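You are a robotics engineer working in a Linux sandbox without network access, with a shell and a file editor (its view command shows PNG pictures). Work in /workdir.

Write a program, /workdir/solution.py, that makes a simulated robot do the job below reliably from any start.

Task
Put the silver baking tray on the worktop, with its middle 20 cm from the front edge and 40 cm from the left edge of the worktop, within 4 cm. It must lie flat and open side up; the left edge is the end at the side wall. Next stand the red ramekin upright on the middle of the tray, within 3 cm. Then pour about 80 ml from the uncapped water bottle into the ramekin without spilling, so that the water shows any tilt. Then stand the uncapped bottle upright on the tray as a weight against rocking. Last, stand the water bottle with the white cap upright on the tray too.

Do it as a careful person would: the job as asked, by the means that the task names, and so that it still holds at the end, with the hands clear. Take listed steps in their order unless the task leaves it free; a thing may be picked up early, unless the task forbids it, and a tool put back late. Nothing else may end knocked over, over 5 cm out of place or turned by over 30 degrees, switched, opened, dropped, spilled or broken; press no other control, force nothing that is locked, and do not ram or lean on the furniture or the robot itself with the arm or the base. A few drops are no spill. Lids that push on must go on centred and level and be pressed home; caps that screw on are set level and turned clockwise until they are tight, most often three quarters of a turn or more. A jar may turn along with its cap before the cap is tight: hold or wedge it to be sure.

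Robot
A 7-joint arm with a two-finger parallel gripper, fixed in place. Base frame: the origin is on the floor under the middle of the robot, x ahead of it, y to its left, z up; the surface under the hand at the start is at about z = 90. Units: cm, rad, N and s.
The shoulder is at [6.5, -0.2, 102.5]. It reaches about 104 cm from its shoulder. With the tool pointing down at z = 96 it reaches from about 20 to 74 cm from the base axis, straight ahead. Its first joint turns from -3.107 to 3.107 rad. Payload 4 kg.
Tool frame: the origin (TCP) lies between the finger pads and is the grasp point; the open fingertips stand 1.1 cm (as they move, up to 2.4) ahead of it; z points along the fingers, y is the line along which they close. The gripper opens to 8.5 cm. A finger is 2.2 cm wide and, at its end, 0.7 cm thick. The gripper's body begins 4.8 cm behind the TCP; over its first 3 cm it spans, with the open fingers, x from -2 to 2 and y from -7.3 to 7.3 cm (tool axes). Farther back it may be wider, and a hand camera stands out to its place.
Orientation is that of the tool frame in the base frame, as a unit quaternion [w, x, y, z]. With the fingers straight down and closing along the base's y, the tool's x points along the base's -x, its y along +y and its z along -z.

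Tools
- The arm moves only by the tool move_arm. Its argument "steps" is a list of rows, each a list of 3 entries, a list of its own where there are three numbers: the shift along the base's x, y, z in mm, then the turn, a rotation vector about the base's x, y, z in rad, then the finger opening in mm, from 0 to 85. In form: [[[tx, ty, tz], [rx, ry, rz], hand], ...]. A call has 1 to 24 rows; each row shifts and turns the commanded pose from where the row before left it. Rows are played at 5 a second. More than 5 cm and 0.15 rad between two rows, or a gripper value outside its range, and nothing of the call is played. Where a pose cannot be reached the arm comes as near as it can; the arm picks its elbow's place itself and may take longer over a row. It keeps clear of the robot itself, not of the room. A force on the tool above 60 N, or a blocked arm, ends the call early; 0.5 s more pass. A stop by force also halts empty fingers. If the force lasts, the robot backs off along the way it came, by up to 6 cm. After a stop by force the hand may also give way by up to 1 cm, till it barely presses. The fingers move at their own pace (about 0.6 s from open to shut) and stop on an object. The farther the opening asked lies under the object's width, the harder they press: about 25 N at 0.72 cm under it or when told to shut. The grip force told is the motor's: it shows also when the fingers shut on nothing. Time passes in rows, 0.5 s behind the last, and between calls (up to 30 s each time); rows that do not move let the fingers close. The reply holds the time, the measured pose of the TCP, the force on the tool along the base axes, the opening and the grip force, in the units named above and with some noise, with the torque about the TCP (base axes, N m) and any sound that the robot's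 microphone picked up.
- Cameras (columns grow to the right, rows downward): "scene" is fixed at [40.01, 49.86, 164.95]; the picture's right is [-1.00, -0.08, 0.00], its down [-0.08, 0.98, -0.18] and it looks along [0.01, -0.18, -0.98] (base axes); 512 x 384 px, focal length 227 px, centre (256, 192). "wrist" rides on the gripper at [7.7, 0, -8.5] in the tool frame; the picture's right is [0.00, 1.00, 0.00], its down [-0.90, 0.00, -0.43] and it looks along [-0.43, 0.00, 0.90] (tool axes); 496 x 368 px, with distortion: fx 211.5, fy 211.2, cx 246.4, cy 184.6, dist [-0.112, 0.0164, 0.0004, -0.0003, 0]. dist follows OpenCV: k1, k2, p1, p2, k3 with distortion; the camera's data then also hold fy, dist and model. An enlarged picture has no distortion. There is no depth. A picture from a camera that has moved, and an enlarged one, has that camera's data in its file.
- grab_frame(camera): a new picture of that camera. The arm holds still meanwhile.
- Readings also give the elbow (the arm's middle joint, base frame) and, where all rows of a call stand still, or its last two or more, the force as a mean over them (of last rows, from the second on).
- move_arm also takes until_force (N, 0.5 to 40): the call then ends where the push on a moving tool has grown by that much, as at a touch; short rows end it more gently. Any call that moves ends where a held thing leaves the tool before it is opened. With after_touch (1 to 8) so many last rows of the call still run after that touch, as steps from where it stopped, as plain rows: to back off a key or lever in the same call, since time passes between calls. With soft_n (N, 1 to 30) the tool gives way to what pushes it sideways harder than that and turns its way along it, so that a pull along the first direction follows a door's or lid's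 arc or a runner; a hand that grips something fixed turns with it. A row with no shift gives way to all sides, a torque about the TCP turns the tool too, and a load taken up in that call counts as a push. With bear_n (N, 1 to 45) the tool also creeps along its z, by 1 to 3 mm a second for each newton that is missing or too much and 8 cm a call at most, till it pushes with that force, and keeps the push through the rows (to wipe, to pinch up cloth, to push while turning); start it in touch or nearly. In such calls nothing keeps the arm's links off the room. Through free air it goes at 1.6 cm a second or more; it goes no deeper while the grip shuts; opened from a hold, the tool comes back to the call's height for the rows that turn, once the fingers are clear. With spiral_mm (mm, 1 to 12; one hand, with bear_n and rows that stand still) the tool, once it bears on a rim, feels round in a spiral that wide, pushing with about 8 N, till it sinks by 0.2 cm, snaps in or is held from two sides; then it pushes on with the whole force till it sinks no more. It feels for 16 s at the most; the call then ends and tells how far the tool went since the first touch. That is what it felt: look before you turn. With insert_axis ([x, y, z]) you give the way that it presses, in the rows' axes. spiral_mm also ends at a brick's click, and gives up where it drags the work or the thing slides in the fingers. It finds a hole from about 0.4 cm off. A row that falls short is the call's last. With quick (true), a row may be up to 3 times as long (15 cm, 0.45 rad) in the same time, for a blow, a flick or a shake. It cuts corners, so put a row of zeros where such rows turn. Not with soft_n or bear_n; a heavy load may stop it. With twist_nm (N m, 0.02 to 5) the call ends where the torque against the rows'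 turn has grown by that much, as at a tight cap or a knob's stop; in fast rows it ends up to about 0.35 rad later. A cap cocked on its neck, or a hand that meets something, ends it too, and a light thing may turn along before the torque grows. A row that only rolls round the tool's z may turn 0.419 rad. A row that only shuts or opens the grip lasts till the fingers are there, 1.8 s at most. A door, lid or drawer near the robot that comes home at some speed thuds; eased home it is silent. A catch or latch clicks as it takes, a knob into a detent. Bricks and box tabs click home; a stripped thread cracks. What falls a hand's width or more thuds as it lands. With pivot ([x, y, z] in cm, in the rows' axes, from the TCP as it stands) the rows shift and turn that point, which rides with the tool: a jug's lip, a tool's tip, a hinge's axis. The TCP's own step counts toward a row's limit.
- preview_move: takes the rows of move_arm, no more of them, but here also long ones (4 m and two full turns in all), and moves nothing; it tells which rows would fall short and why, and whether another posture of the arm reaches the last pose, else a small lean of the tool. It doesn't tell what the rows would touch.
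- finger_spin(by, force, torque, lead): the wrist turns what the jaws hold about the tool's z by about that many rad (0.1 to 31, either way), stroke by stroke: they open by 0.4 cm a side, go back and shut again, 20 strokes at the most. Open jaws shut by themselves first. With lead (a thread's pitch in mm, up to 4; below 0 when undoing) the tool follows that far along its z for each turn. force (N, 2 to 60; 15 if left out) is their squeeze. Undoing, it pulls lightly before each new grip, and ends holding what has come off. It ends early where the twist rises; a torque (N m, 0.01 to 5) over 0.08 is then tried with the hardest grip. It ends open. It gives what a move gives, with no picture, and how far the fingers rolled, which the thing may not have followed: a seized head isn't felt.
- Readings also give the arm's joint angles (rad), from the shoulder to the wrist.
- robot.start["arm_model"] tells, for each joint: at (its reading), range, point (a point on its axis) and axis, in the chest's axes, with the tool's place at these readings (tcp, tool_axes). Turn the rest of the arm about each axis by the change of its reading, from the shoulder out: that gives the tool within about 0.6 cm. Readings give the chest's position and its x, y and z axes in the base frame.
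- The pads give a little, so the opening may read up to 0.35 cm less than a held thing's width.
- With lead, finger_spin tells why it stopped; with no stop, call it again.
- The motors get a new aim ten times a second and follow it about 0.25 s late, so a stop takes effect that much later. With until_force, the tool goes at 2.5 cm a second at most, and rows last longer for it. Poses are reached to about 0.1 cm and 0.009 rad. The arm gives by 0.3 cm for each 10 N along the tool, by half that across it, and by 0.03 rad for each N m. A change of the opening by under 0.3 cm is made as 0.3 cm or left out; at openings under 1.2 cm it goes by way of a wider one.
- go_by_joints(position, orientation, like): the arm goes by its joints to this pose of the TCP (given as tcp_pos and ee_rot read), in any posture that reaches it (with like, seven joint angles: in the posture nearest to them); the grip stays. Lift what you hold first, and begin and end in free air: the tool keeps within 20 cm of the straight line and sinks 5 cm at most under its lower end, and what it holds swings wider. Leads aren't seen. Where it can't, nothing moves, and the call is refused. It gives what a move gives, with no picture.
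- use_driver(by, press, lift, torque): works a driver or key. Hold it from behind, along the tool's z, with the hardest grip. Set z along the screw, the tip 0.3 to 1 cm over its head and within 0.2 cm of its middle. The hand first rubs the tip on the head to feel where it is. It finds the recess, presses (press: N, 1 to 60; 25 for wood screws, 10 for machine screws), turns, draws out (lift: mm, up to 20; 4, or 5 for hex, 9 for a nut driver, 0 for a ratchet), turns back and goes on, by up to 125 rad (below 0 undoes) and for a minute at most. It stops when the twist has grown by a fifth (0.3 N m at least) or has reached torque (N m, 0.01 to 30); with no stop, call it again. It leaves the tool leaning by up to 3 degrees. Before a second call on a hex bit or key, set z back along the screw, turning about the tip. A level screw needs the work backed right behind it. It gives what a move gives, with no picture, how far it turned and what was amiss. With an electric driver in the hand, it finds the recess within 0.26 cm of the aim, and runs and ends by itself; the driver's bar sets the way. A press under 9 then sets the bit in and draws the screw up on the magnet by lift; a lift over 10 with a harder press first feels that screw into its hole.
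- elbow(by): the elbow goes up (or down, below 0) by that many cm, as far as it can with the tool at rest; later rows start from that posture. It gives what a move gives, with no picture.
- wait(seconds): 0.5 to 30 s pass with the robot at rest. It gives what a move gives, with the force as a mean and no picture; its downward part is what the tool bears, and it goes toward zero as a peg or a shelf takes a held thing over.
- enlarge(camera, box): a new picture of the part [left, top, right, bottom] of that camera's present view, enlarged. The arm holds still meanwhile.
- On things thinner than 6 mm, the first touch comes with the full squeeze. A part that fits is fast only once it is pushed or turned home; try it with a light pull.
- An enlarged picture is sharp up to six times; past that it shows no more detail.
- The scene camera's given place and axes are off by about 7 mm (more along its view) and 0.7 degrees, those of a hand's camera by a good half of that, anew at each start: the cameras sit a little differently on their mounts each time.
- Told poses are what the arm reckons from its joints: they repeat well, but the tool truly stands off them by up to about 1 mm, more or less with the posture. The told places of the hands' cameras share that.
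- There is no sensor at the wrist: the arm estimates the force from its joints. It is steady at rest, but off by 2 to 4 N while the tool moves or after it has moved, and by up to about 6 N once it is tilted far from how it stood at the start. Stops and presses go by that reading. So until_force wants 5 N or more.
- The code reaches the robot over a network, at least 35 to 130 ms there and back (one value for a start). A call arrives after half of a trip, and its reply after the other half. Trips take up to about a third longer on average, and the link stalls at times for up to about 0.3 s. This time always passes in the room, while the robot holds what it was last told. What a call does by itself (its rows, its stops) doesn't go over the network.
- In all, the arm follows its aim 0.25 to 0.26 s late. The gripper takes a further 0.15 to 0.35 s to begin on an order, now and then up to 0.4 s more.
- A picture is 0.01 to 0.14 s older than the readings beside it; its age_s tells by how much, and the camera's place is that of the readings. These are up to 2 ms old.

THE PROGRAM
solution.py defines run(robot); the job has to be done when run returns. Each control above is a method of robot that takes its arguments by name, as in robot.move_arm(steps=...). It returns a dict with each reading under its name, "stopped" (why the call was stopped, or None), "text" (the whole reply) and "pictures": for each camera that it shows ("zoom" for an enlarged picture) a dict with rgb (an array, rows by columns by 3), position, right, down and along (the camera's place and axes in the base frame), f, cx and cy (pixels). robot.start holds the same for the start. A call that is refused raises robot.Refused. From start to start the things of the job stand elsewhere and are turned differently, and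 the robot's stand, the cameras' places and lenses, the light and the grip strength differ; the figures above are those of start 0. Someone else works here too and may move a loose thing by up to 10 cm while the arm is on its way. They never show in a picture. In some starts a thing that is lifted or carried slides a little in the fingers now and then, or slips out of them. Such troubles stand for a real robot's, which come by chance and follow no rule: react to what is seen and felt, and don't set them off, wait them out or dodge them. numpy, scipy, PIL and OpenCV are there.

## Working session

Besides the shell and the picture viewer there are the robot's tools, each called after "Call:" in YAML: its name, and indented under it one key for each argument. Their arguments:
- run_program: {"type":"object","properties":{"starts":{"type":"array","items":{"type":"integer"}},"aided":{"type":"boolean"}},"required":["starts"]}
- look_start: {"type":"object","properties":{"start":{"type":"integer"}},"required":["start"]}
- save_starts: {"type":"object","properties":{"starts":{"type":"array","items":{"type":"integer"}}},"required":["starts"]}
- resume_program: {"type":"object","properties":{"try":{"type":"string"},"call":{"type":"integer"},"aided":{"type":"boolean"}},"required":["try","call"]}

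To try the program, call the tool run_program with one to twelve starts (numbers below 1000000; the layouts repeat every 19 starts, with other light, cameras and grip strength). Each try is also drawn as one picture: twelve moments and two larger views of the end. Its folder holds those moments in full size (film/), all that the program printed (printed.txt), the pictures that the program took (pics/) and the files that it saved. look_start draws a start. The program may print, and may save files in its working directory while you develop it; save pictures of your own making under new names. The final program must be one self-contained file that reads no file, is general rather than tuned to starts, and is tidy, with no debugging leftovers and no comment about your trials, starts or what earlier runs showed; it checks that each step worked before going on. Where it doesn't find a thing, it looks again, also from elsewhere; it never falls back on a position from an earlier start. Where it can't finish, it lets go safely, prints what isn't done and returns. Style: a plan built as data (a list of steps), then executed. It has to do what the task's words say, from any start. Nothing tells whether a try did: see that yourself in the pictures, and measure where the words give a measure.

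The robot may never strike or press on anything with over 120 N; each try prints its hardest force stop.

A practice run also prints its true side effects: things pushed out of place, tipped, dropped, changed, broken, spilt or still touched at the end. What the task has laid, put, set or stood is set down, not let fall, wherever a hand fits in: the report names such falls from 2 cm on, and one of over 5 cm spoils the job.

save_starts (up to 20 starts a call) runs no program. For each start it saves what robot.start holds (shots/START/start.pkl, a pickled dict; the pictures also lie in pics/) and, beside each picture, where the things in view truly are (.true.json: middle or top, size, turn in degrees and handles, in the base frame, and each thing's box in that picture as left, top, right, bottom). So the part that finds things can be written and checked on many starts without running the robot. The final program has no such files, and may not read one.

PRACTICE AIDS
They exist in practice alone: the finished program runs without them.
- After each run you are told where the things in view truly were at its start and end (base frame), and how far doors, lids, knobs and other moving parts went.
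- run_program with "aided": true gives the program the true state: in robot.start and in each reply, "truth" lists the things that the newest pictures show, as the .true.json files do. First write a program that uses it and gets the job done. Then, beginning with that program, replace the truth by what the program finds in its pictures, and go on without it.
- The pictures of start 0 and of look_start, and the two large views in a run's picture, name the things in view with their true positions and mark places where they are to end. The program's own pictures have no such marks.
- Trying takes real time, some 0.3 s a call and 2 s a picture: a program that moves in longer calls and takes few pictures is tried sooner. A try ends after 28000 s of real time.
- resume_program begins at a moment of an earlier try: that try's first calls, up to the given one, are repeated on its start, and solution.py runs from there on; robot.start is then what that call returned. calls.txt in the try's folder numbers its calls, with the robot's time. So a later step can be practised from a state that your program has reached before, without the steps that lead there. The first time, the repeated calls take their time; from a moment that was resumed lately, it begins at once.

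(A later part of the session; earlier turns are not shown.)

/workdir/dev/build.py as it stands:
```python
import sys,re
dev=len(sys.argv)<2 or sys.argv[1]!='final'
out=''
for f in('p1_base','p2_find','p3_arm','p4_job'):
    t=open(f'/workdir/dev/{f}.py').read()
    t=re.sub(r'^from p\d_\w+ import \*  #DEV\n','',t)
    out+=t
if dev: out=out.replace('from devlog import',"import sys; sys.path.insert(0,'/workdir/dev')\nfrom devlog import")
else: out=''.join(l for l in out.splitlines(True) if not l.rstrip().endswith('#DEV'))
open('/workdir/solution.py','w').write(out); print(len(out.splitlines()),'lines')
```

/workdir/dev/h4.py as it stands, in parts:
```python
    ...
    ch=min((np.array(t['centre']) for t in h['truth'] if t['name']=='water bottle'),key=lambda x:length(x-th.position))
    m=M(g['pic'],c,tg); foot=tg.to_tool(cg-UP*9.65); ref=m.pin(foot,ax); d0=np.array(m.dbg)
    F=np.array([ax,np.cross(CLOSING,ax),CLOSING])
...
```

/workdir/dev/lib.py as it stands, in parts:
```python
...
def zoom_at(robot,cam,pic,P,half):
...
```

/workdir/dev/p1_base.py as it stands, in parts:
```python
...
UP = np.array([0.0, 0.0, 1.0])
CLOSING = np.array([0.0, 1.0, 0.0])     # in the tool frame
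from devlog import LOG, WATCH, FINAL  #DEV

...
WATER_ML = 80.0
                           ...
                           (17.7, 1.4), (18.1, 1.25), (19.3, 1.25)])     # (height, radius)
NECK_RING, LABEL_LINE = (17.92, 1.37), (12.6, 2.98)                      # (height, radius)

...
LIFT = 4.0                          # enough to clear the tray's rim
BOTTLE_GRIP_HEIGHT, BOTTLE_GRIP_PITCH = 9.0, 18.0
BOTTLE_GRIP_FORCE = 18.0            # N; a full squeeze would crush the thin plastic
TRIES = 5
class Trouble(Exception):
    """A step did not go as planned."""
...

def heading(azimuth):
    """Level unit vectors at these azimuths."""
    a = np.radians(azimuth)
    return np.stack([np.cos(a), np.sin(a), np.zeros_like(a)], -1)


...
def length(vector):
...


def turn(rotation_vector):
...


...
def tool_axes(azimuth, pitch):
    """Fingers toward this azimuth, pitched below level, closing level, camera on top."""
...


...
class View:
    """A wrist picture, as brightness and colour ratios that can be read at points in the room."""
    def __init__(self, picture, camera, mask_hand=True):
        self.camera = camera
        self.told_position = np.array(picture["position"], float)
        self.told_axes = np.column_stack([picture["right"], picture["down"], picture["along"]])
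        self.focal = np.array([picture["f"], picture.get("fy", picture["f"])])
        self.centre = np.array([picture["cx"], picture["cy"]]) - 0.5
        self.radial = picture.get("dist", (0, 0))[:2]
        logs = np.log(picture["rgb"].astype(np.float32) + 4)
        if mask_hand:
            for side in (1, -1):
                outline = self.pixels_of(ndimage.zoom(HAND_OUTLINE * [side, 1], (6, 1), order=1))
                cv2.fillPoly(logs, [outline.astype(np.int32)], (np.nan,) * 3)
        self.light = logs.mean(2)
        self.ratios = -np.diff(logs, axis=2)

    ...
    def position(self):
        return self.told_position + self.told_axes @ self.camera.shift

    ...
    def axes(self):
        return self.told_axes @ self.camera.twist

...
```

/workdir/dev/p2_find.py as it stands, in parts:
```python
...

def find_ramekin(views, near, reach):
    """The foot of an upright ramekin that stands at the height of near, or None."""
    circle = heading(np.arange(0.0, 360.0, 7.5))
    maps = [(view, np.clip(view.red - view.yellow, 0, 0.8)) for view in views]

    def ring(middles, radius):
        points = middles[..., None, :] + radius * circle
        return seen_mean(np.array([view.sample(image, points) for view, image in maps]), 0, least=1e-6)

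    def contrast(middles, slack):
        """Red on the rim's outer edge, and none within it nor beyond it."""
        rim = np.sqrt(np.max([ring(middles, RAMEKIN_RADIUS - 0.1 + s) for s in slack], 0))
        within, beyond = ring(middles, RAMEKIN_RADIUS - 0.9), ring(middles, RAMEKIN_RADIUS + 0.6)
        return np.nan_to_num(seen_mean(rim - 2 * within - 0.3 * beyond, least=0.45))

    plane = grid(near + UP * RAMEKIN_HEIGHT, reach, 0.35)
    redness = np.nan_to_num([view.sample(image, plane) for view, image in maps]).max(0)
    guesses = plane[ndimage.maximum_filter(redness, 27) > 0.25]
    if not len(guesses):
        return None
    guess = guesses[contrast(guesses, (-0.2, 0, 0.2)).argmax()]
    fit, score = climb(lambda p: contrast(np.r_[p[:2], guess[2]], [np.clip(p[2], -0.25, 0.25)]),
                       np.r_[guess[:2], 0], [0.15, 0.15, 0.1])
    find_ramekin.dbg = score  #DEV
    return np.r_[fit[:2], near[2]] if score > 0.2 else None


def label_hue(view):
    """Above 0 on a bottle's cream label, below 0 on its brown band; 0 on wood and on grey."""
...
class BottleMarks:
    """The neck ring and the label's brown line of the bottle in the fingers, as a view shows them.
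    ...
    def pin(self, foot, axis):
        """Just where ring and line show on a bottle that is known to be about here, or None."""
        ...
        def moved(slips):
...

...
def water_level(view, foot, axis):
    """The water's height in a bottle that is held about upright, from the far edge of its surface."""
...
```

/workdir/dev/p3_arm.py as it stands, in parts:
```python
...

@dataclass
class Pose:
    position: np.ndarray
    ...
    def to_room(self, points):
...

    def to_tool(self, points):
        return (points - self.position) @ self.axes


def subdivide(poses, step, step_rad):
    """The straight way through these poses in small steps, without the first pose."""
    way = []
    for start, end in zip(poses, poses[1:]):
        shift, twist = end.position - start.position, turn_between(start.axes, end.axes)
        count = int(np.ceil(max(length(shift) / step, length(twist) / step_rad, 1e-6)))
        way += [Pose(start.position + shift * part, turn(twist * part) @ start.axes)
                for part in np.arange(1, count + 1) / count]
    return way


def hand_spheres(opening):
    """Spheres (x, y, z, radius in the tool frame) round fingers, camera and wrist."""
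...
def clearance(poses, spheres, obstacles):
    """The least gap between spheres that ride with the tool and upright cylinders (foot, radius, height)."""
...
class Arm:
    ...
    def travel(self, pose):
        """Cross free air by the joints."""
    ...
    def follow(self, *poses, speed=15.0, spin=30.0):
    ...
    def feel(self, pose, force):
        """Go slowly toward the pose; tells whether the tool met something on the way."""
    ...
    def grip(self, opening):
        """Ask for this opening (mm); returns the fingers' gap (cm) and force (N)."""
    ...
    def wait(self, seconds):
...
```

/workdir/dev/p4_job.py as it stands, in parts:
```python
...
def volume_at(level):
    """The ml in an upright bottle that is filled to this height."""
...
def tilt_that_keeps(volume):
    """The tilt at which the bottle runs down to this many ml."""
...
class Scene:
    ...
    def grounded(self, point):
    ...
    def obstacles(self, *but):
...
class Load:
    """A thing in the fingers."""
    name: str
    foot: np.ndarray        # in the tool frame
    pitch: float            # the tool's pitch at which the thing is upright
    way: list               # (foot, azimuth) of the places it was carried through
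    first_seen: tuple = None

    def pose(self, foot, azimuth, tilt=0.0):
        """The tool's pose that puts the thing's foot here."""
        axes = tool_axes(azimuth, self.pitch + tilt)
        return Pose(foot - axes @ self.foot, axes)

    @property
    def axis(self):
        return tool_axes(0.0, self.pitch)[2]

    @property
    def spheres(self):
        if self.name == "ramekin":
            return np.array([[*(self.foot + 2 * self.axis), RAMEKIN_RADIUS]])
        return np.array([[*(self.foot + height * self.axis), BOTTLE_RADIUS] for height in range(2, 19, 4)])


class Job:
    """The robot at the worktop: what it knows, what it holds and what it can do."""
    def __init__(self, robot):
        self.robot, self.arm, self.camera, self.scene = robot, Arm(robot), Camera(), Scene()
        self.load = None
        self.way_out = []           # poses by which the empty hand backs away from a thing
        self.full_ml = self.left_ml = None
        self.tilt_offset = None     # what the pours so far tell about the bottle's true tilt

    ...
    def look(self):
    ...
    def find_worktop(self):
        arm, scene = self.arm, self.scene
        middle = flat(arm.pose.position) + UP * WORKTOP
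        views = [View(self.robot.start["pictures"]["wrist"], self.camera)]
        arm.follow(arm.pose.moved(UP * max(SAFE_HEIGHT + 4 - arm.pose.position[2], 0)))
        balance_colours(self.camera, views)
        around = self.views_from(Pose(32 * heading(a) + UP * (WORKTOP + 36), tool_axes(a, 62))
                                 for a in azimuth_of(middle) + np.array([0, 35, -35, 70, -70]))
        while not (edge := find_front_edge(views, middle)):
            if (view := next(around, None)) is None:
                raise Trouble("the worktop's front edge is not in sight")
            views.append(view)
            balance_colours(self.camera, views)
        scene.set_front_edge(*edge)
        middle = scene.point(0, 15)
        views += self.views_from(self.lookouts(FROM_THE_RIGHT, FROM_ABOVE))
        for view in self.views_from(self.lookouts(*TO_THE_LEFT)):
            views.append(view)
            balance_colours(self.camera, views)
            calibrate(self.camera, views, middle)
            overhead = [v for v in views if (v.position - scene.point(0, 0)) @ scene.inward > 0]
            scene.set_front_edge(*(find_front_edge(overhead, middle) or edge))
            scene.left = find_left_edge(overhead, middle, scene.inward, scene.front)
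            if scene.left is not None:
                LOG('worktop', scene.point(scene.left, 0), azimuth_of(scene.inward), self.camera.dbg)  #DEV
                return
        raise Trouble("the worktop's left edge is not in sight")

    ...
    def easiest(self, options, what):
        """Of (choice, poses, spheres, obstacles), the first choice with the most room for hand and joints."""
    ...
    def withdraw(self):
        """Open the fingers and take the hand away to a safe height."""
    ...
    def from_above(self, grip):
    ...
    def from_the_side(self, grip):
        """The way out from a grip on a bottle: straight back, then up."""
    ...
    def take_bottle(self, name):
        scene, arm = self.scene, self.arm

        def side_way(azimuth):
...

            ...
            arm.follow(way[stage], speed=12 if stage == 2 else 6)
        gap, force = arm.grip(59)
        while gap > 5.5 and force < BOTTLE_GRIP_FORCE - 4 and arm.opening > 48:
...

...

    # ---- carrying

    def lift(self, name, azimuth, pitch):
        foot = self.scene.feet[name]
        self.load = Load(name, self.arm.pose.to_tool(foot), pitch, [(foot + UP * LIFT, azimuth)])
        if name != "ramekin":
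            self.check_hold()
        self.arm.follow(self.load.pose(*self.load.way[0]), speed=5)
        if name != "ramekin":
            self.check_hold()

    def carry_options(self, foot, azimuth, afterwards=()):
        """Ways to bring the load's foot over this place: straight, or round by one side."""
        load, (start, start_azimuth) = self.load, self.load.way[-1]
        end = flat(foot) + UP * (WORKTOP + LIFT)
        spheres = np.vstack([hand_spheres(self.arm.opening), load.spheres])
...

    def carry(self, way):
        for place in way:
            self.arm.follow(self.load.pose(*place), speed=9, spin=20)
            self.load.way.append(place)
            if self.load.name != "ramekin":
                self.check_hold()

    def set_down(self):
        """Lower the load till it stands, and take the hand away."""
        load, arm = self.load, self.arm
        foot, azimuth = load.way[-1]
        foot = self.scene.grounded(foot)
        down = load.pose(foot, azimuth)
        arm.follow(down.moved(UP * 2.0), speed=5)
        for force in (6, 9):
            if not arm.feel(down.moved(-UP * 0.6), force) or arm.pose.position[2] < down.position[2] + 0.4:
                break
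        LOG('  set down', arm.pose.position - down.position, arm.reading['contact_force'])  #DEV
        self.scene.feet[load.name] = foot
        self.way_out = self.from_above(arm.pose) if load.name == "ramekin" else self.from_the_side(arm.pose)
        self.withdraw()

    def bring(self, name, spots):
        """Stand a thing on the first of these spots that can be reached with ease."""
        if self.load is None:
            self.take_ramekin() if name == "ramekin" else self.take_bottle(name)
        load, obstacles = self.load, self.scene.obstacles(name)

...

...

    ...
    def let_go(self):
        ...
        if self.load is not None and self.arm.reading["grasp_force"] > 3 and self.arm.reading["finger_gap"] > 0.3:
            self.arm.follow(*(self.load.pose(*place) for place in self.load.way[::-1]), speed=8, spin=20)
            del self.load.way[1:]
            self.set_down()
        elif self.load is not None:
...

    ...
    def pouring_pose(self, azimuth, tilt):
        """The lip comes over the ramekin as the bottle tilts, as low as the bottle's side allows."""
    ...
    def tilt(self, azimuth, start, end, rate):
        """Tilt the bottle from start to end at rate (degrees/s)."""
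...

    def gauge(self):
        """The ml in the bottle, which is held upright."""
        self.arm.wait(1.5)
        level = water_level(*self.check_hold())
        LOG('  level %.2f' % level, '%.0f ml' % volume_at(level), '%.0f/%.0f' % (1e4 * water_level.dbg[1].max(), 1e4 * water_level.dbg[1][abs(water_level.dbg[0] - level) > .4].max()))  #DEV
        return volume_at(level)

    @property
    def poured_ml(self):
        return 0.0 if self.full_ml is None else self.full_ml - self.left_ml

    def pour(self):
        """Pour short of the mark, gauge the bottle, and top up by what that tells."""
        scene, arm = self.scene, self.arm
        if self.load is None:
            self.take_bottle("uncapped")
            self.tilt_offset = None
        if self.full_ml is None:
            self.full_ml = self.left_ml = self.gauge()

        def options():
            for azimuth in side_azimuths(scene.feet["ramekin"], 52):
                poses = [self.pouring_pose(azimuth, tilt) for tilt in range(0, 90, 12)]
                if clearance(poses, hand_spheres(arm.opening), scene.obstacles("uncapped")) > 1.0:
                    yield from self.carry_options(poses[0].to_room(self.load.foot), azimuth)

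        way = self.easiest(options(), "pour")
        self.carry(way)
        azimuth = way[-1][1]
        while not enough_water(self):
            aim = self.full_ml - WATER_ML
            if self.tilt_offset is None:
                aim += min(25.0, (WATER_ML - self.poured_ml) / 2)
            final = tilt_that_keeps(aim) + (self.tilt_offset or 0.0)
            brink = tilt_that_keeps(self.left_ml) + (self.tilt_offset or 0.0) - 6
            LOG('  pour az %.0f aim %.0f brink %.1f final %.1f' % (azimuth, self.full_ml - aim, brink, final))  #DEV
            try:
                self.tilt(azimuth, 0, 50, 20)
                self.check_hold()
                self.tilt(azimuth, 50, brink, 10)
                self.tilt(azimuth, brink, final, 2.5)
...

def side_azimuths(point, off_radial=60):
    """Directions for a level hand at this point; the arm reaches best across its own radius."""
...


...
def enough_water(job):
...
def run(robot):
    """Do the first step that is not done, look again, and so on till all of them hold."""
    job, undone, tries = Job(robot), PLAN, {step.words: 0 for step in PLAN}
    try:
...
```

```bash
cd /workdir/dev; python3 - <<'E'
t=open('p3_arm.py').read()
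a=t.index('@dataclass\nclass Pose'); b=t.index('def subdivide')
pose=t[a:b]; t=t[:a]+t[b:]
open('p3_arm.py','w').write(t)
pose=pose.replace('''    def to_tool(self, points):
        return (points - self.position) @ self.axes
''','''    def to_local(self, points):
        return (points - self.position) @ self.axes
''')
t=open('p1_base.py').read()
t=t.replace('def heading(azimuth):',pose+'def heading(azimuth):')
t=t.replace('from devlog import LOG, WATCH, FINAL','from devlog import LOG, WATCH, FINAL, SPY, HELD')
t=t.replace('LABEL_LINE = (17.92, 1.37), (12.6, 2.98)','LABEL_LINE = (17.92, 1.37), (12.45, 2.98)')
t=t.replace('''        self.told_position = np.array(picture["position"], float)
        self.told_axes = np.column_stack([picture["right"], picture["down"], picture["along"]])
''','''        self.told = Pose(np.array(picture["position"], float),
                         np.column_stack([picture["right"], picture["down"], picture["along"]]))
''')
t=t.replace('return self.told_position + self.told_axes @ self.camera.shift','return self.told.to_room(self.camera.shift)').replace('return self.told_axes @ self.camera.twist','return self.told.axes @ self.camera.twist')
open('p1_base.py','w').write(t)

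t=open('p2_find.py').read()
t=t.replace('def find_ramekin(views, near, reach):','def find_ramekin(views, near, reach, least=0.2):').replace('if score > 0.2 else None\n\n\ndef label_hue','if score > least else None\n\n\ndef label_hue')
open('p2_find.py','w').write(t)

t=open('p4_job.py').read()
t=t.replace('.to_tool(','.to_local(')
t=t.replace('''    first_seen: tuple = None
''','''    marks: np.ndarray = None    # where a bottle's ring and line show, in the tool frame
''')
t=t.replace('''        self.load = None
        self.way_out = []           #''','''        self.first_view = View(robot.start["pictures"]["wrist"], self.camera)
        lens, tool = self.first_view.told, self.arm.pose
        self.tool_from_lens = Pose(lens.to_local(tool.position), lens.axes.T @ tool.axes)
        self.load = None
        self.way_out = []           #''')
t=t.replace('''views = [View(self.robot.start["pictures"]["wrist"], self.camera)]''','views = [self.first_view]')
a=t.index('        gap, force = arm.grip(59)'); b=t.index('    # ---- carrying')
t=t[:a]+'''        self.squeeze_bottle()
        self.lift(name, azimuth, BOTTLE_GRIP_PITCH)

    def squeeze_bottle(self):
        """Find the opening that holds the bottle firmly and does not crush it."""
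        opening = 57.0
        for _ in range(TRIES):
            gap, force = self.arm.grip(opening)
            LOG('  grip', round(opening, 1), gap, force)  #DEV
            if not 5.4 < gap < 6.6:
                break
            if abs(force - BOTTLE_GRIP_FORCE) < 3:
                return
            self.arm.grip(opening + 5)      # the fingers make no small steps
            opening += (force - BOTTLE_GRIP_FORCE) / 3.8
        raise Trouble("the fingers got no firm hold of the bottle")

    def look_at_bottle(self):
        view = self.look()
        mount = self.tool_from_lens
        return BottleMarks(view, Pose(view.told.to_room(mount.position), view.told.axes @ mount.axes))

    def check_hold(self):
        """See whether the bottle has slid or turned in the fingers, and allow for it; returns the sight."""
        load, sight = self.load, self.look_at_bottle()
        slip = sight.slip(load.marks, load.axis)
        if slip is None:
            LOG('! lost', np.array(sight.dbg)); HELD(self, sight)  #DEV
            raise Trouble("the bottle is not where it should be in the fingers")
        turned, shift = slip
        lean = np.degrees(Rotation.from_matrix(turned).as_rotvec() @ CLOSING)
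        load.foot, load.marks = turned @ load.foot + shift, load.marks @ turned.T + shift
        load.pitch += lean
        if abs(lean) > 1.0 or length(shift) > 0.3:
            self.tilt_offset = None
        LOG('! slip' if len(sight.dbg) > 1 else '  hold', np.array(sight.dbg)); HELD(self, sight)  #DEV
        return sight

'''+t[b:]
a=t.index('    def lift(self'); b=t.index('    def carry_options')
t=t[:a]+'''    def lift(self, name, azimuth, pitch):
        foot = self.scene.feet[name]
        load = self.load = Load(name, self.arm.pose.to_local(foot), pitch, [(foot, azimuth)])
        if name != "ramekin":
            load.foot[1] = 0.0      # the fingers have centred it
            sight = self.look_at_bottle()
            load.marks = sight.pin(load.foot, load.axis)
            LOG('  pin', np.array(sight.dbg), None if load.marks is None else load.marks[0] - load.foot - NECK_RING[0] * load.axis); HELD(self, sight)  #DEV
            if load.marks is None:
                raise Trouble("the bottle does not show between the fingers")
        self.carry([(foot + UP * LIFT, azimuth)])

'''+t[b:]
a=t.index('    def carry(self'); b=t.index('    def bring(')
t=t[:a]+'''    def carry(self, way):
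        """Take the load through these places; where a bottle has slid down, raise it again."""
        load = self.load
        for place in way:
            self.arm.follow(load.pose(*place), speed=8, spin=20)
            load.way.append(place)
            if load.marks is not None:
                self.check_hold()
                if length(load.pose(*place).position - self.arm.pose.position) > 0.4:
                    self.arm.follow(load.pose(*place), speed=8, spin=20)

    def set_down(self):
        """Lower the load till it stands, and take the hand away."""
        load, arm = self.load, self.arm
        foot, azimuth = load.way[-1]
        foot = self.scene.grounded(foot)
        down = load.pose(foot, azimuth)
        arm.follow(down.moved(UP * 2.2), speed=5)
        for force in (6, 9):
            if not arm.feel(down.moved(-UP * 1.5), force) or arm.pose.position[2] < down.position[2] + 0.4:
                break
        LOG('  set down', arm.pose.position - down.position, arm.reading['contact_force'])  #DEV
        self.scene.feet[load.name] = foot
        self.way_out = self.from_above(arm.pose) if load.name == "ramekin" else self.from_the_side(arm.pose)
        self.withdraw()

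'''+t[b:]
t=t.replace('''            self.arm.follow(*(self.load.pose(*place) for place in self.load.way[::-1]), speed=8, spin=20)
            del self.load.way[1:]
''','''            self.arm.follow(*(self.load.pose(*place) for place in self.load.way[:0:-1] or self.load.way), speed=8, spin=20)
            del self.load.way[1:]
''')
a=t.index('    def gauge(self'); b=t.index('def side_azimuths')
t=t[:a]+'''    def gauge(self):
        """The ml in the bottle, which is held upright."""
        self.arm.wait(1.5)
        sight = self.check_hold()
        axis = sight.tool.axes @ self.load.axis
        level = water_level(sight.view, sight.tool.to_room(self.load.marks[0]) - NECK_RING[0] * axis, axis)
        LOG('  level %.2f' % level, '%.0f ml' % volume_at(level), '%.0f/%.0f' % (1e4 * water_level.dbg[1].max(), 1e4 * water_level.dbg[1][abs(water_level.dbg[0] - level) > .4].max()))  #DEV
        return volume_at(level)

    @property
    def poured_ml(self):
        return 0.0 if self.full_ml is None else self.full_ml - self.left_ml

    def pour_once(self, azimuth):
        """Tilt as far as the next dose needs; while the bottle's true tilt is unsure, the dose is half the rest."""
        arm, load, ramekin = self.arm, self.load, self.scene.feet["ramekin"]
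        try:
            self.tilt(azimuth, 0, 45, 20)
            seen = find_ramekin([self.check_hold().view], ramekin, 2, least=0.1)
            LOG('  ramekin', None if seen is None else seen - ramekin, getattr(find_ramekin, 'dbg', 0))  #DEV
            if seen is None or length(seen - ramekin) > 1.3:
                raise Trouble("the ramekin is not under the bottle's mouth")
            brink = tilt_that_keeps(self.left_ml) + min(self.tilt_offset or 0.0, 0.0) - 7
            self.tilt(azimuth, 45, brink, 10)
            self.check_hold()
            dose = (WATER_ML - self.poured_ml) * (0.5 if self.tilt_offset is None else 1.0)
            final = tilt_that_keeps(self.left_ml - dose) + (self.tilt_offset or 0.0)
            LOG('  pour az %.0f dose %.0f brink %.1f final %.1f' % (azimuth, dose, brink, final))  #DEV
            self.tilt(azimuth, brink, final, 2.5)
            WATCH(self)  #DEV
            arm.wait(5)
        finally:
            axis = arm.pose.axes @ load.axis
            now = np.degrees(np.arctan2(axis @ heading(azimuth), axis[2]))
            self.tilt(azimuth, now, min(now, 55) - 1, 15)
            arm.wait(1)
            self.tilt(azimuth, min(now, 55) - 1, 0, 20)
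        self.tilt_offset = 0.0
        self.left_ml = min(self.gauge(), self.left_ml)
        if self.tilt_offset is not None:
            self.tilt_offset = final - tilt_that_keeps(self.left_ml)
        LOG('poured %.1f offset' % self.poured_ml, self.tilt_offset)  #DEV

    def pour(self):
        """Pour short of the mark, gauge the bottle, and top up by what that tells."""
        scene, arm = self.scene, self.arm
        if self.load is None:
            self.take_bottle("uncapped")
            self.tilt_offset = None
        self.left_ml = self.gauge()
        self.full_ml = self.full_ml or self.left_ml

        def options():
            for azimuth in side_azimuths(scene.feet["ramekin"], 52):
                poses = [self.pouring_pose(azimuth, tilt) for tilt in range(0, 90, 12)]
                if clearance(poses, hand_spheres(arm.opening), scene.obstacles("uncapped")) > 1.0:
                    yield from self.carry_options(poses[0].to_room(self.load.foot), azimuth)

        way = self.easiest(options(), "pour")
        self.carry(way)
        for _ in range(TRIES + 1):
            if enough_water(self):
                return
            self.pour_once(way[-1][1])
        raise Trouble("too little water came out")


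'''+t[b:]
t=t.replace('''    job, undone, tries = Job(robot)''','''    robot = SPY(robot)  #DEV
    job, undone, tries = Job(robot)''')
open('p4_job.py','w').write(t)
E
cat > devlog.py <<'E'
import numpy as np
np.set_printoptions(precision=2,suppress=True,linewidth=200)
_S={}
def LOG(*a):
    s=' '.join(str(x) for x in a); sp=_S.get('spy')
    open('log.txt','a').write('%5.0f %3d %s\n'%(sp.t if sp else 0,sp.n if sp else 0,s))
    if s.startswith(('!','poured')): print(s[:110])
class SPY:
    """practice only: logs what the truth aid says about things that moved"""
    def __init__(self,robot):
        self._r=robot; self.t=0; self.n=0; self.truth=None; self.known=[]; self.gripping=False; _S['spy']=self; self.last=robot.start; self.see(robot.start,True)
    def __getattr__(self,k):
        f=getattr(self._r,k)
        if k in('start','Refused') or not callable(f): return f
        def g(**kw):
            r=f(**kw); self.n+=1; self.t=r.get('t',self.t)
            if 'tcp_pos' in r: self.last=r
            if r.get('stopped') and 'as was asked' not in r['stopped']: LOG('! stopped',k,r['stopped'])
            if k=='grab_frame': self.see(r)
            return r
        return g
    def see(self,r,first=False):
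        if not r.get('truth'): return
        self.truth=r['truth']; tcp=np.array(self.last['tcp_pos'])
        for t in r['truth']:
            if 'centre' not in t: continue
            c=np.array(t['centre']); same=[k for k in self.known if k[0]==t['name']]
            k=min(same,key=lambda k:np.linalg.norm(k[1]-c),default=None)
            if k is None or first: self.known.append([t['name'],c]); continue
            d=np.linalg.norm(k[1]-c)
            if d>.5:
                held=self.last['grasp_force']>3 and np.linalg.norm(c-tcp)<14
                if not held: LOG('  true move',t['name'],k[1],'->',c,'tilt',t.get('tilt'),'tcp',tcp)
                k[1]=c
def HELD(job,sight):
    sp=_S['spy']
    if not sp.truth: return
    b=min((t for t in sp.truth if t['name']=='water bottle'),key=lambda t:np.linalg.norm(np.array(t['centre'])-sight.tool.position))
    ld=job.load; ax=sight.tool.axes@ld.axis
    F=np.array([ld.axis,np.cross([0,1,0],ld.axis),[0,1,0]])
    LOG('      true-est',F@(sight.tool.to_local(np.array(b['centre']))-ld.foot-9.65*ld.axis),'tilt',b['tilt'],'est %.1f'%np.degrees(np.arccos(min(ax[2],1))),'grip h %.1f'%(-ld.foot@ld.axis))
def _zoom(job,cam,pic,P,half):
    import lib; return lib.zoom_at(job.robot,cam,pic,P,half)
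def WATCH(job): pass
def FINAL(job):
    if 'ramekin' in job.scene.feet and job.load is None:
        from p3_arm import Pose,tool_axes,heading,UP
        r=job.scene.feet['ramekin']; job.arm.travel(Pose(r-12*heading(75.)+UP*28,tool_axes(75,42)))
        p=job.robot.grab_frame(camera='wrist')['pictures']['wrist']; _zoom(job,'wrist',p,r+[0,0,3],9)
E
sed -i 's/to_tool(/to_local(/g' h4.py; cd ..; python3 dev/build.py; python3 -c "import solution"; cd dev; python3 h4.py | head -16; python3 -c "
from p1_base import *
a=tool_axes(0.,18)[2]; b=turn(np.radians(5)*CLOSING)@a; print(np.degrees(np.arctan2(-b[2],b[0])))"
```

```text
1269 lines
[-0.31  0.00 -0.95]
ref [ 8.24 -0.11 -2.26] [-0.24  0.00  0.08] [ 1.29  0.76] 0.21226835250854492
074 [ 0.74] 0.0s
076 [ 0.76] 0.0s
079 [ 0.69] 0.0s
081 [ 0.69] 0.0s
084 [ 0.54] 0.0s
096 [ 0.73] 0.0s
099 [ 0.54] 0.0s
109 [ -0.10   2.20   0.21  -0.23 -10.93] 0.9s
112 [ -0.05   2.53   0.20  -0.21 -11.48] 0.7s
123 [-0.12  2.31  0.19 -0.37 -8.91] 0.8s
125 [ -0.12   2.66   0.21  -0.28 -10.11] 0.7s
127 [ -0.14   2.58   0.21  -0.27 -10.16] 0.7s
ref [ 8.21 -0.11 -2.27] [-0.16  0.00 -0.01] [ 0.89  0.72] 0.08804893493652344
151 [ 0.69] 0.0s
23.0
```

Call:
run_program:
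  starts: [58,59,60,61,62,63]
  aided: true

```text
start 58: the program ran to its end; ended at 455 s after 225 calls; force stops 0; side effects: none; picture: runs/019_start58/film.png
truly, at the start (base frame, cm): baking tray middle [49.7, 46.2, 90.9], turned 135.0 degrees; worktop end top [28.3, 53.8, 90.0], turned -45.0 degrees; ramekin middle [36.3, 18.1, 92.3], turned -132.0 degrees; baking sheet top [49.7, 46.2, 90.4], turned 135.0 degrees; water bottle middle [47.6, 12.3, 99.6], turned 137.0 degrees; water bottle middle [60.4, 7.4, 99.6], turned 64.0 degrees; bottle cap middle [60.4, 7.4, 108.9], turned 64.0 degrees; bottle cap middle [62.2, -5.6, 90.7], turned -45.0 degrees
truly, at the end (base frame, cm): baking tray middle [24.0, 49.6, 90.9], turned 135.0 degrees; worktop end top [28.3, 53.8, 90.0], turned -45.0 degrees; ramekin middle [23.9, 49.3, 92.7], turned -131.0 degrees; baking sheet top [24.0, 49.6, 90.4], turned 135.0 degrees; water bottle middle [47.4, 13.3, 99.6], turned 127.0 degrees; water bottle middle [60.4, 7.4, 99.6], turned 64.0 degrees; dial middle [-4.3, 63.6, 94.8], turned to 0.0 degrees (shut 0.0, open 355.0); kitchen timer middle [-4.3, 63.6, 91.7], turned -30.0 degrees
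truly, parts that move: dial turns from 0 (shut) to 355 (open) degrees: 0 at the start, 0 to 0 on the way, 0 at the end; top tool unit drawer slides from 0 (shut) to 475 (open) mm: 0 at the start, 0 to 0 on the way, 0 at the end
Skipped a view: the arm found no way there (it found no way there; nothing moved)
! slip [ 0.17  1.64 -0.01  0.01 -0.08]
Trying again to pour 80 ml into the ramekin: the ramekin is not under the bottle's mouth
! slip [-0.25  1.62 -0.2   0.01  0.43]
! slip [-0.02  1.54 -0.4   0.15  0.51]
! slip [ 0.03  0.88 -0.02  0.03 -0.43]
Trying again to pour 80 ml into the ramekin: the ramekin is not under the bottle's mouth
Trying again to pour 80 ml into the ramekin: the ramekin is not under the bottle's mouth
! slip [-0.33  1.03 -0.44  0.16  2.72]
! lost [ -0.07   0.69   0.2    0.8  -16.97]
Trying again to pour 80 ml into the ramekin: the bottle is not where it should be in the fingers
Trying again to pour 80 ml into the ramekin: the ramekin is not under the bottle's mouth
Not done: pour 80 ml into the ramekin
Not done: stand the uncapped bottle on the tray
Not done: stand the capped bottle on the tray

start 59: the program ran to its end; ended at 265 s after 107 calls; force stops 0; side effects: none; picture: runs/019_start59/film.png
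truly, at the start (base frame, cm): baking tray middle [43.1, 43.2, 90.9], turned -45.0 degrees; worktop end top [24.7, 50.2, 90.0], turned -45.0 degrees; ramekin middle [39.3, 16.7, 92.3], turned 148.0 degrees; baking sheet top [43.1, 43.2, 90.4], turned -45.0 degrees; water bottle middle [43.2, 4.3, 99.6], turned -115.0 degrees; water bottle middle [56.2, 5.7, 99.6], turned 23.0 degrees
truly, at the end (base frame, cm): baking tray middle [20.8, 46.0, 90.9], turned -45.0 degrees; worktop end top [24.7, 50.2, 90.0], turned -45.0 degrees; ramekin middle [20.7, 45.7, 92.7], turned 149.0 degrees; baking sheet top [20.8, 46.0, 90.4], turned -45.0 degrees; water bottle middle [43.6, 5.4, 99.6], turned -113.0 degrees; water bottle middle [56.2, 5.7, 99.6], turned 23.0 degrees; dial middle [-7.8, 60.1, 94.8], turned to 0.0 degrees (shut 0.0, open 355.0); kitchen timer middle [-7.8, 60.1, 91.7], turned -30.0 degrees
truly, parts that move: dial turns from 0 (shut) to 355 (open) degrees: 0 at the start, 0 to 0 on the way, 0 at the end; top tool unit drawer slides from 0 (shut) to 475 (open) mm: 0 at the start, 0 to 0 on the way, 0 at the end
Trying again to pour 80 ml into the ramekin: the uncapped one is no longer where it was
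! slip [-0.22  1.33 -0.72  0.23  2.11]
! slip [-0.04  0.76 -0.29  0.12 -2.99]
Trying again to pour 80 ml into the ramekin: the ramekin is not under the bottle's mouth
Trying again to pour 80 ml into the ramekin: the uncapped one is no longer where it was
Trying again to pour 80 ml into the ramekin: the uncapped one is no longer where it was
Trying again to pour 80 ml into the ramekin: the uncapped one is no longer where it was
Not done: pour 80 ml into the ramekin
Not done: stand the uncapped bottle on the tray
Not done: stand the capped bottle on the tray

start 60: the program ran to its end; ended at 391 s after 200 calls; force stops 0; side effects: water is still touched; picture: runs/019_start60/film.png
truly, at the start (base frame, cm): baking tray middle [47.9, 48.2, 90.9], turned 134.0 degrees; worktop end top [28.3, 53.8, 90.0], turned -45.0 degrees; ramekin middle [36.3, 18.7, 92.3], turned 39.0 degrees; baking sheet top [47.9, 48.2, 90.4], turned 134.0 degrees; water bottle middle [46.7, 14.2, 99.6], turned -45.0 degrees; water bottle middle [53.7, 18.7, 99.6], turned -42.0 degrees; bottle cap middle [53.7, 18.7, 108.9], turned -42.0 degrees; bottle cap middle [62.2, -5.6, 90.7], turned -45.0 degrees
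truly, at the end (base frame, cm): baking tray middle [24.0, 49.6, 90.9], turned 135.0 degrees; worktop end top [28.3, 53.8, 90.0], turned -45.0 degrees; ramekin middle [23.8, 49.2, 92.7], turned 38.0 degrees; baking sheet top [24.0, 49.6, 90.4], turned 135.0 degrees; water bottle middle [46.3, 13.7, 99.7], turned -33.0 degrees; water bottle middle [53.7, 18.7, 99.6], turned -42.0 degrees; bottle cap middle [53.7, 18.7, 108.9], turned -42.0 degrees; bottle cap middle [62.2, -5.6, 90.7], turned -45.0 degrees
truly, parts that move: dial turns from 0 (shut) to 355 (open) degrees: 0 at the start, 0 to 0 on the way, 0 at the end; top tool unit drawer slides from 0 (shut) to 475 (open) mm: 0 at the start, 0 to 0 on the way, 0 at the end
! slip [-0.52  2.47 -0.41  0.14 -0.94]
Trying again to pour 80 ml into the ramekin: the ramekin is not under the bottle's mouth
Trying again to pour 80 ml into the ramekin: the ramekin is not under the bottle's mouth
Trying again to pour 80 ml into the ramekin: the ramekin is not under the bottle's mouth
Trying again to pour 80 ml into the ramekin: the ramekin is not under the bottle's mouth
! lost [-0.11  0.09  0.83  0.01 10.25]
Trying again to pour 80 ml into the ramekin: the bottle is not where it should be in the fingers
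Giving up: the arm fell short of its aim
Not done: pour 80 ml into the ramekin
Not done: stand the uncapped bottle on the tray
Not done: stand the capped bottle on the tray

start 61: the program ran to its end; ended at 481 s after 250 calls; force stops 0; side effects: none; picture: runs/019_start61/film.png
truly, at the start (base frame, cm): baking tray middle [50.2, 50.2, 90.9], turned -45.0 degrees; worktop end top [31.8, 57.3, 90.0], turned -45.0 degrees; ramekin middle [41.7, 25.9, 92.3], turned -79.0 degrees; baking sheet top [50.2, 50.2, 90.4], turned -45.0 degrees; water bottle middle [51.2, 15.3, 99.6], turned 170.0 degrees; water bottle middle [63.9, 18.3, 99.6], turned 14.0 degrees; bottle cap middle [63.9, 18.3, 108.9], turned 14.0 degrees
truly, at the end (base frame, cm): baking tray middle [27.8, 52.8, 90.9], turned -45.0 degrees; worktop end top [31.8, 57.3, 90.0], turned -45.0 degrees; ramekin middle [27.7, 52.2, 92.7], turned -79.0 degrees; baking sheet top [27.8, 52.8, 90.4], turned -45.0 degrees; water bottle middle [51.1, 15.9, 99.6], turned 172.0 degrees; water bottle middle [63.9, 18.3, 99.6], turned 14.0 degrees; dial middle [-0.7, 67.2, 94.8], turned to 0.0 degrees (shut 0.0, open 355.0)
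truly, parts that move: dial turns from 0 (shut) to 355 (open) degrees: 0 at the start, 0 to 0 on the way, 0 at the end; top tool unit drawer slides from 0 (shut) to 475 (open) mm: 0 at the start, 0 to 0 on the way, 0 at the end
Trying again to stand the ramekin on the middle of the tray: the fingers met something on their way down
Trying again to pour 80 ml into the ramekin: the ramekin is not under the bottle's mouth
Trying again to pour 80 ml into the ramekin: the ramekin is not under the bottle's mouth
Trying again to pour 80 ml into the ramekin: the ramekin is not under the bottle's mouth
Trying again to pour 80 ml into the ramekin: the ramekin is not under the bottle's mouth
! slip [ 0.19  1.32 -0.04  0.1  -1.59]
Trying again to pour 80 ml into the ramekin: the ramekin is not under the bottle's mouth
Not done: pour 80 ml into the ramekin
Not done: stand the uncapped bottle on the tray
Not done: stand the capped bottle on the tray

start 62: the program ran to its end; ended at 199 s after 77 calls; force stops 0; side effects: none; picture: runs/019_start62/film.png
truly, at the start (base frame, cm): baking tray middle [46.6, 53.8, 90.9], turned -45.0 degrees; worktop end top [28.3, 60.8, 90.0], turned -45.0 degrees; ramekin middle [35.1, 26.8, 92.3], turned 4.0 degrees; baking sheet top [46.6, 53.8, 90.4], turned -45.0 degrees; water bottle middle [48.6, 13.2, 99.6], turned -125.0 degrees; water bottle middle [69.5, 14.0, 99.6], turned -53.0 degrees; bottle cap middle [69.5, 14.0, 108.9], turned -53.0 degrees; bottle cap middle [62.2, 1.4, 90.7], turned -45.0 degrees
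truly, at the end (base frame, cm): baking tray middle [24.2, 56.9, 90.9], turned -45.0 degrees; worktop end top [28.3, 60.8, 90.0], turned -45.0 degrees; ramekin middle [24.4, 56.6, 92.7], turned 5.0 degrees; baking sheet top [24.2, 56.9, 90.4], turned -45.0 degrees; water bottle middle [48.6, 13.2, 99.6], turned -125.0 degrees; water bottle middle [69.5, 14.0, 99.6], turned -53.0 degrees; dial middle [-4.3, 70.7, 94.8], turned to 0.0 degrees (shut 0.0, open 355.0); kitchen timer middle [-4.3, 70.7, 91.7], turned -30.0 degrees
truly, parts that move: dial turns from 0 (shut) to 355 (open) degrees: 0 at the start, 0 to 0 on the way, 0 at the end; spray bottle trigger turns from 0 (shut) to 20 (open) degrees: -0 at the start, -0 to -0 on the way, -0 at the end
Trying again to pour 80 ml into the ramekin: the uncapped one is no longer where it was
Trying again to pour 80 ml into the ramekin: the uncapped one is no longer where it was
Trying again to pour 80 ml into the ramekin: the uncapped one is no longer where it was
Trying again to pour 80 ml into the ramekin: the uncapped one is no longer where it was
Trying again to pour 80 ml into the ramekin: the uncapped one is no longer where it was
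Not done: pour 80 ml into the ramekin
Not done: stand the uncapped bottle on the tray
Not done: stand the capped bottle on the tray

start 63: the program ran to its end; ended at 447 s after 232 calls; force stops 0; side effects: none; picture: runs/019_start63/film.png
truly, at the start (base frame, cm): baking tray middle [46.7, 46.7, 90.9], turned -45.0 degrees; worktop end top [28.3, 53.8, 90.0], turned -45.0 degrees; ramekin middle [38.1, 25.4, 92.3], turned 130.0 degrees; baking sheet top [46.7, 46.7, 90.4], turned -45.0 degrees; water bottle middle [45.1, 7.9, 99.6], turned 110.0 degrees; water bottle middle [61.3, 4.1, 99.6], turned 144.0 degrees
truly, at the end (base frame, cm): baking tray middle [24.1, 49.6, 90.9], turned -45.0 degrees; ramekin middle [24.1, 49.3, 92.7], turned 131.0 degrees; baking sheet top [24.1, 49.6, 90.4], turned -45.0 degrees; water bottle middle [45.5, 8.2, 99.6], turned 107.0 degrees; water bottle middle [61.3, 4.1, 99.6], turned 144.0 degrees; dial middle [-4.3, 63.6, 94.8], turned to 0.0 degrees (shut 0.0, open 355.0); kitchen timer middle [-4.3, 63.6, 91.7], turned -30.0 degrees
truly, parts that move: dial turns from 0 (shut) to 355 (open) degrees: 0 at the start, 0 to 0 on the way, 0 at the end; right tin cupboard door turns from 0 (shut) to 85 (open) degrees: 0 at the start, 0 to 0 on the way, 0 at the end; top tool unit drawer slides from 0 (shut) to 475 (open) mm: 0 at the start, 0 to 0 on the way, 0 at the end
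Trying again to pour 80 ml into the ramekin: the ramekin is not under the bottle's mouth
Trying again to pour 80 ml into the ramekin: the ramekin is not under the bottle's mouth
Trying again to pour 80 ml into the ramekin: the ramekin is not under the bottle's mouth
Trying again to pour 80 ml into the ramekin: the ramekin is not under the bottle's mouth
Trying again to pour 80 ml into the ramekin: the ramekin is not under the bottle's mouth
Not done: pour 80 ml into the ramekin
Not done: stand the uncapped bottle on the tray
Not done: stand the capped bottle on the tray
```

```bash
cd /workdir/runs; sed -n 1,200p 019_start58/log.txt | cut -c1-140 | head -120
```

```text
   18   7 worktop [-18.14  63.66  90.  ] 44.93626485413362 (163, np.float64(0.05439709969242834), array([-0.11, -0.32,  0.17, -0.04,  0.3 , 
   32  11 survey 2 tray [49.65 45.88] -44.5 [36.29 18.12] [47.4  12.37] [60.36  7.55] [0.67 0.58]
   32  11 put the tray in its place
   32  11   chose slide the tray 1.00
   39  13   confirm tray [0.04 0.12 0.  ] 0.9199434957898608
   39  13   chose slide the tray 1.00
   46  16   pinch 1.12
   63  23   true move baking tray [49.7 46.2 90.9] -> [24.  49.6 90.9] tilt 0 tcp [ 26.25  23.45 126.98]
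   71  25 survey 2 tray [23.98 49.3 ] -45.2 [36.27 18.13] [47.42 12.41] [60.32  7.55] [0.67 0.58]
   71  25 stand the ramekin on the middle of the tray
   71  25   chose grip the ramekin 1.00
   77  27   confirm ramekin [0.04 0.03 0.  ] 0.4425656717866205
   79  29   confirm ramekin [-0.03 -0.07  0.  ] 0.6094254937665727
   85  32   pinch 0.76
   86  33   chose set down the ramekin one 1.00
   97  37   set down [-0.02  0.1   0.03] [-0.4, -1.0, 1.6]
  109  42   true move ramekin [36.3 18.1 92.3] -> [23.9 49.3 92.7] tilt 0 tcp [ 34.69 -13.38 117.98]
  112  44 survey 2 tray [24.07 49.17] -44.9 [23.78 50.32] [47.4  12.38] [60.46  7.45] [0.65 0.63]
  112  44 pour 80 ml into the ramekin
  112  44   chose grip the uncapped bottle 1.00
  115  46   confirm uncapped [-0.12  0.05  0.  ] 0.6228171373082612
  117  48   confirm uncapped [ 0.2  -0.05  0.  ] 0.6801844289581344
  119  50   confirm uncapped [ 0.01 -0.05  0.  ] 0.6575502499462315
  123  52   grip 57.0 5.99 16.3
  123  53   pin [1.26 0.49] [-0.06 -0.01 -0.06]
  123  53       true-est [0.06 0.18 0.11] tilt 0 est 0.0 grip h 9.1
  125  55   hold [0.41]
  125  55       true-est [-0.04  0.17  0.04] tilt 0 est 0.0 grip h 9.1
  127  57   hold [0.41]
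  127  57       true-est [-0.01  0.17  0.03] tilt 0 est 0.5 grip h 9.1
  127  57   level 14.52 388 ml 285/19
  127  57   chose pour 1.00
  130  59 ! slip [ 0.17  1.64 -0.01  0.01 -0.08]
  130  59       true-est [0.07 0.09 0.06] tilt 0 est 0.0 grip h 9.1
  134  61   hold [0.5]
  134  61       true-est [-0.    0.15  0.02] tilt 0 est 0.0 grip h 9.1
  137  63   hold [0.32]
  137  63       true-est [0.   0.08 0.07] tilt 45 est 45.1 grip h 9.1
  137  63   ramekin None 0.2170126131657021
  153  70   set down [-0.02  0.09  0.4 ] [0.6, 0.7, -3.3]
  166  75   true move water bottle [60.4  7.4 99.6] -> [47.5 12.4 99.6] tilt 0 tcp [ 26.24  23.39 127.04]
  166  75   true move water bottle [47.5 12.4 99.6] -> [60.4  7.4 99.6] tilt 0 tcp [ 26.24  23.39 127.04]
  174  77   true move water bottle [60.4  7.4 99.6] -> [47.5 12.4 99.6] tilt 0 tcp [ 34.7  -13.44 118.01]
  174  77   true move water bottle [47.5 12.4 99.6] -> [60.4  7.4 99.6] tilt 0 tcp [ 34.7  -13.44 118.01]
  174  77   survey misses the two bottles
  177  79   true move water bottle [60.4  7.4 99.6] -> [47.5 12.4 99.6] tilt 0 tcp [ 50.32  -9.14 118.05]
  177  79   true move water bottle [47.5 12.4 99.6] -> [60.4  7.4 99.6] tilt 0 tcp [ 50.32  -9.14 118.05]
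  177  79 survey 3 tray [24.03 49.24] -45.2 [23.89 49.67] [47.3  12.47] [60.36  7.48] [0.65 0.57 0.37]
  177  79 pour 80 ml into the ramekin
  177  79   chose grip the uncapped bottle 1.00
  181  81   true move water bottle [60.4  7.4 99.6] -> [47.5 12.4 99.6] tilt 0 tcp [ 44.17   0.89 117.04]
  181  81   true move water bottle [47.5 12.4 99.6] -> [60.4  7.4 99.6] tilt 0 tcp [ 44.17   0.89 117.04]
  181  81   confirm uncapped [-0.1   0.09  0.  ] 0.6000894061270869
  184  83   true move water bottle [60.4  7.4 99.6] -> [47.5 12.4 99.6] tilt 0 tcp [43.94  0.95 99.94]
  184  83   true move water bottle [47.5 12.4 99.6] -> [60.4  7.4 99.6] tilt 0 tcp [43.94  0.95 99.94]
  184  83   confirm uncapped [ 0.18 -0.11  0.  ] 0.677255958140614
  186  85   true move water bottle [60.4  7.4 99.6] -> [47.5 12.4 99.6] tilt 0 tcp [45.85  6.68 99.01]
  186  85   true move water bottle [47.5 12.4 99.6] -> [60.4  7.4 99.6] tilt 0 tcp [45.85  6.68 99.01]
  186  85   confirm uncapped [ 0.05 -0.06  0.  ] 0.6504067707623377
  190  87   grip 57.0 5.96 17.3
  190  88   pin [1.25 0.45] [-0.06 -0.   -0.01]
  190  88       true-est [0.05 0.16 0.02] tilt 0 est 0.0 grip h 9.0
  191  90   true move water bottle [ 47.4  12.5 103.6] -> [60.4  7.4 99.6] tilt 0 tcp [ 47.39  12.39 102.97]
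  191  90   hold [0.41]
  191  90       true-est [-0.02  0.11  0.05] tilt 0 est 0.0 grip h 9.0
  194  92   true move water bottle [ 47.4  12.4 103.6] -> [60.4  7.4 99.6] tilt 0 tcp [ 47.36  12.35 102.99]
  194  92   hold [0.4]
  194  92       true-est [-0.03  0.15  0.1 ] tilt 1 est 0.0 grip h 9.0
  194  92   level 14.52 388 ml 279/24
  194  92   chose pour 1.00
  197  94 ! slip [-0.25  1.62 -0.2   0.01  0.43]
  197  94       true-est [-0.02  0.17  0.  ] tilt 0 est 0.4 grip h 9.2
  201  96 ! slip [-0.02  1.54 -0.4   0.15  0.51]
  201  96       true-est [ 0.07  0.06 -0.01] tilt 1 est 0.0 grip h 9.6
  206  99 ! slip [ 0.03  0.88 -0.02  0.03 -0.43]
  206  99       true-est [ 0.03 -0.04  0.07] tilt 44 est 45.5 grip h 9.6
  206  99   ramekin None 0.26377329183899395
  222 105   set down [ 0.   -0.04 -0.04] [-1.4, 1.1, -3.6]
  235 110   true move water bottle [60.4  7.4 99.6] -> [47.5 12.5 99.6] tilt 0 tcp [ 26.26  23.4  127.  ]
  235 110   true move water bottle [47.5 12.5 99.6] -> [60.4  7.4 99.6] tilt 0 tcp [ 26.26  23.4  127.  ]
  242 112   true move water bottle [60.4  7.4 99.6] -> [47.5 12.5 99.6] tilt 0 tcp [ 34.7  -13.36 118.02]
  242 112   true move water bottle [47.5 12.5 99.6] -> [60.4  7.4 99.6] tilt 0 tcp [ 34.7  -13.36 118.02]
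  242 112 survey 2 tray [23.99 49.3 ] -45.3 [23.93 49.62] [47.27 12.66] [60.33  7.56] [0.67 0.55]
  242 112 pour 80 ml into the ramekin
  242 112   chose grip the uncapped bottle 1.00
  245 114   true move water bottle [60.4  7.4 99.6] -> [47.5 12.5 99.6] tilt 0 tcp [ 44.2    1.11 116.98]
  245 114   true move water bottle [47.5 12.5 99.6] -> [60.4  7.4 99.6] tilt 0 tcp [ 44.2    1.11 116.98]
  245 114   confirm uncapped [-0.1   0.02  0.  ] 0.5636423130027216
  248 116   true move water bottle [60.4  7.4 99.6] -> [47.5 12.5 99.6] tilt 0 tcp [ 43.98   1.09 100.07]
  248 116   true move water bottle [47.5 12.5 99.6] -> [60.4  7.4 99.6] tilt 0 tcp [ 43.98   1.09 100.07]
  248 116   confirm uncapped [ 0.22 -0.13  0.  ] 0.6487488803386358
  250 118   true move water bottle [60.4  7.4 99.6] -> [47.5 12.5 99.6] tilt 0 tcp [45.85  6.73 98.94]
  250 118   true move water bottle [47.5 12.5 99.6] -> [60.4  7.4 99.6] tilt 0 tcp [45.85  6.73 98.94]
  250 118   confirm uncapped [0.   0.06 0.  ] 0.6235110097506295
  254 120   grip 57.0 5.89 12.8
  258 122   grip 55.6 5.83 17.1
  258 123   pin [1.28 0.42] [-0.08 -0.03 -0.11]
  258 123       true-est [-0.06  0.14  0.03] tilt 0 est 0.2 grip h 9.0
  260 125   true move water bottle [ 47.4  12.6 103.6] -> [60.4  7.4 99.6] tilt 0 tcp [ 47.42  12.55 103.02]
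  260 125   hold [0.44]
  260 125       true-est [-0.02  0.13  0.02] tilt 0 est 0.2 grip h 9.0
  262 127   true move water bottle [ 47.4  12.6 103.6] -> [60.4  7.4 99.6] tilt 0 tcp [ 47.42  12.56 102.99]
  262 127   hold [0.44]
  262 127       true-est [0.   0.14 0.03] tilt 0 est 0.2 grip h 9.0
  262 127   level 14.52 388 ml 295/21
  262 127   chose pour 1.00
  265 129   hold [0.22]
  265 129       true-est [-0.02  0.17  0.02] tilt 0 est 0.0 grip h 9.0
  268 131   hold [0.47]
  268 131       true-est [-0.03  0.13  0.02] tilt 0 est 0.0 grip h 9.0
  271 133   hold [0.32]
  271 133       true-est [-0.03  0.17 -0.02] tilt 45 est 44.9 grip h 9.0
  271 133   ramekin None 0.29940730854384845
  287 140   set down [ 0.01 -0.02  0.49] [0.0, 0.6, -4.1]
  300 145   true move water bottle [60.4  7.4 99.6] -> [47.4 12.8 99.6] tilt 0 tcp [ 26.25  23.36 127.01]
  300 145   true move water bottle [47.4 12.8 99.6] -> [60.4  7.4 99.6] tilt 0 tcp [ 26.25  23.36 127.01]
  308 147   true move water bottle [60.4  7.4 99.6] -> [47.4 12.8 99.6] tilt 0 tcp [ 34.7  -13.39 117.96]
  308 147   true move water bottle [47.4 12.8 99.6] -> [60.4  7.4 99.6] tilt 0 tcp [ 34.7  -13.39 117.96]
  308 147 survey 2 tray [24.   49.29] -45.1 [23.94 49.62] [47.24 12.88] [60.36  7.52] [0.66 0.55]
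  308 147 pour 80 ml into the ramekin
```

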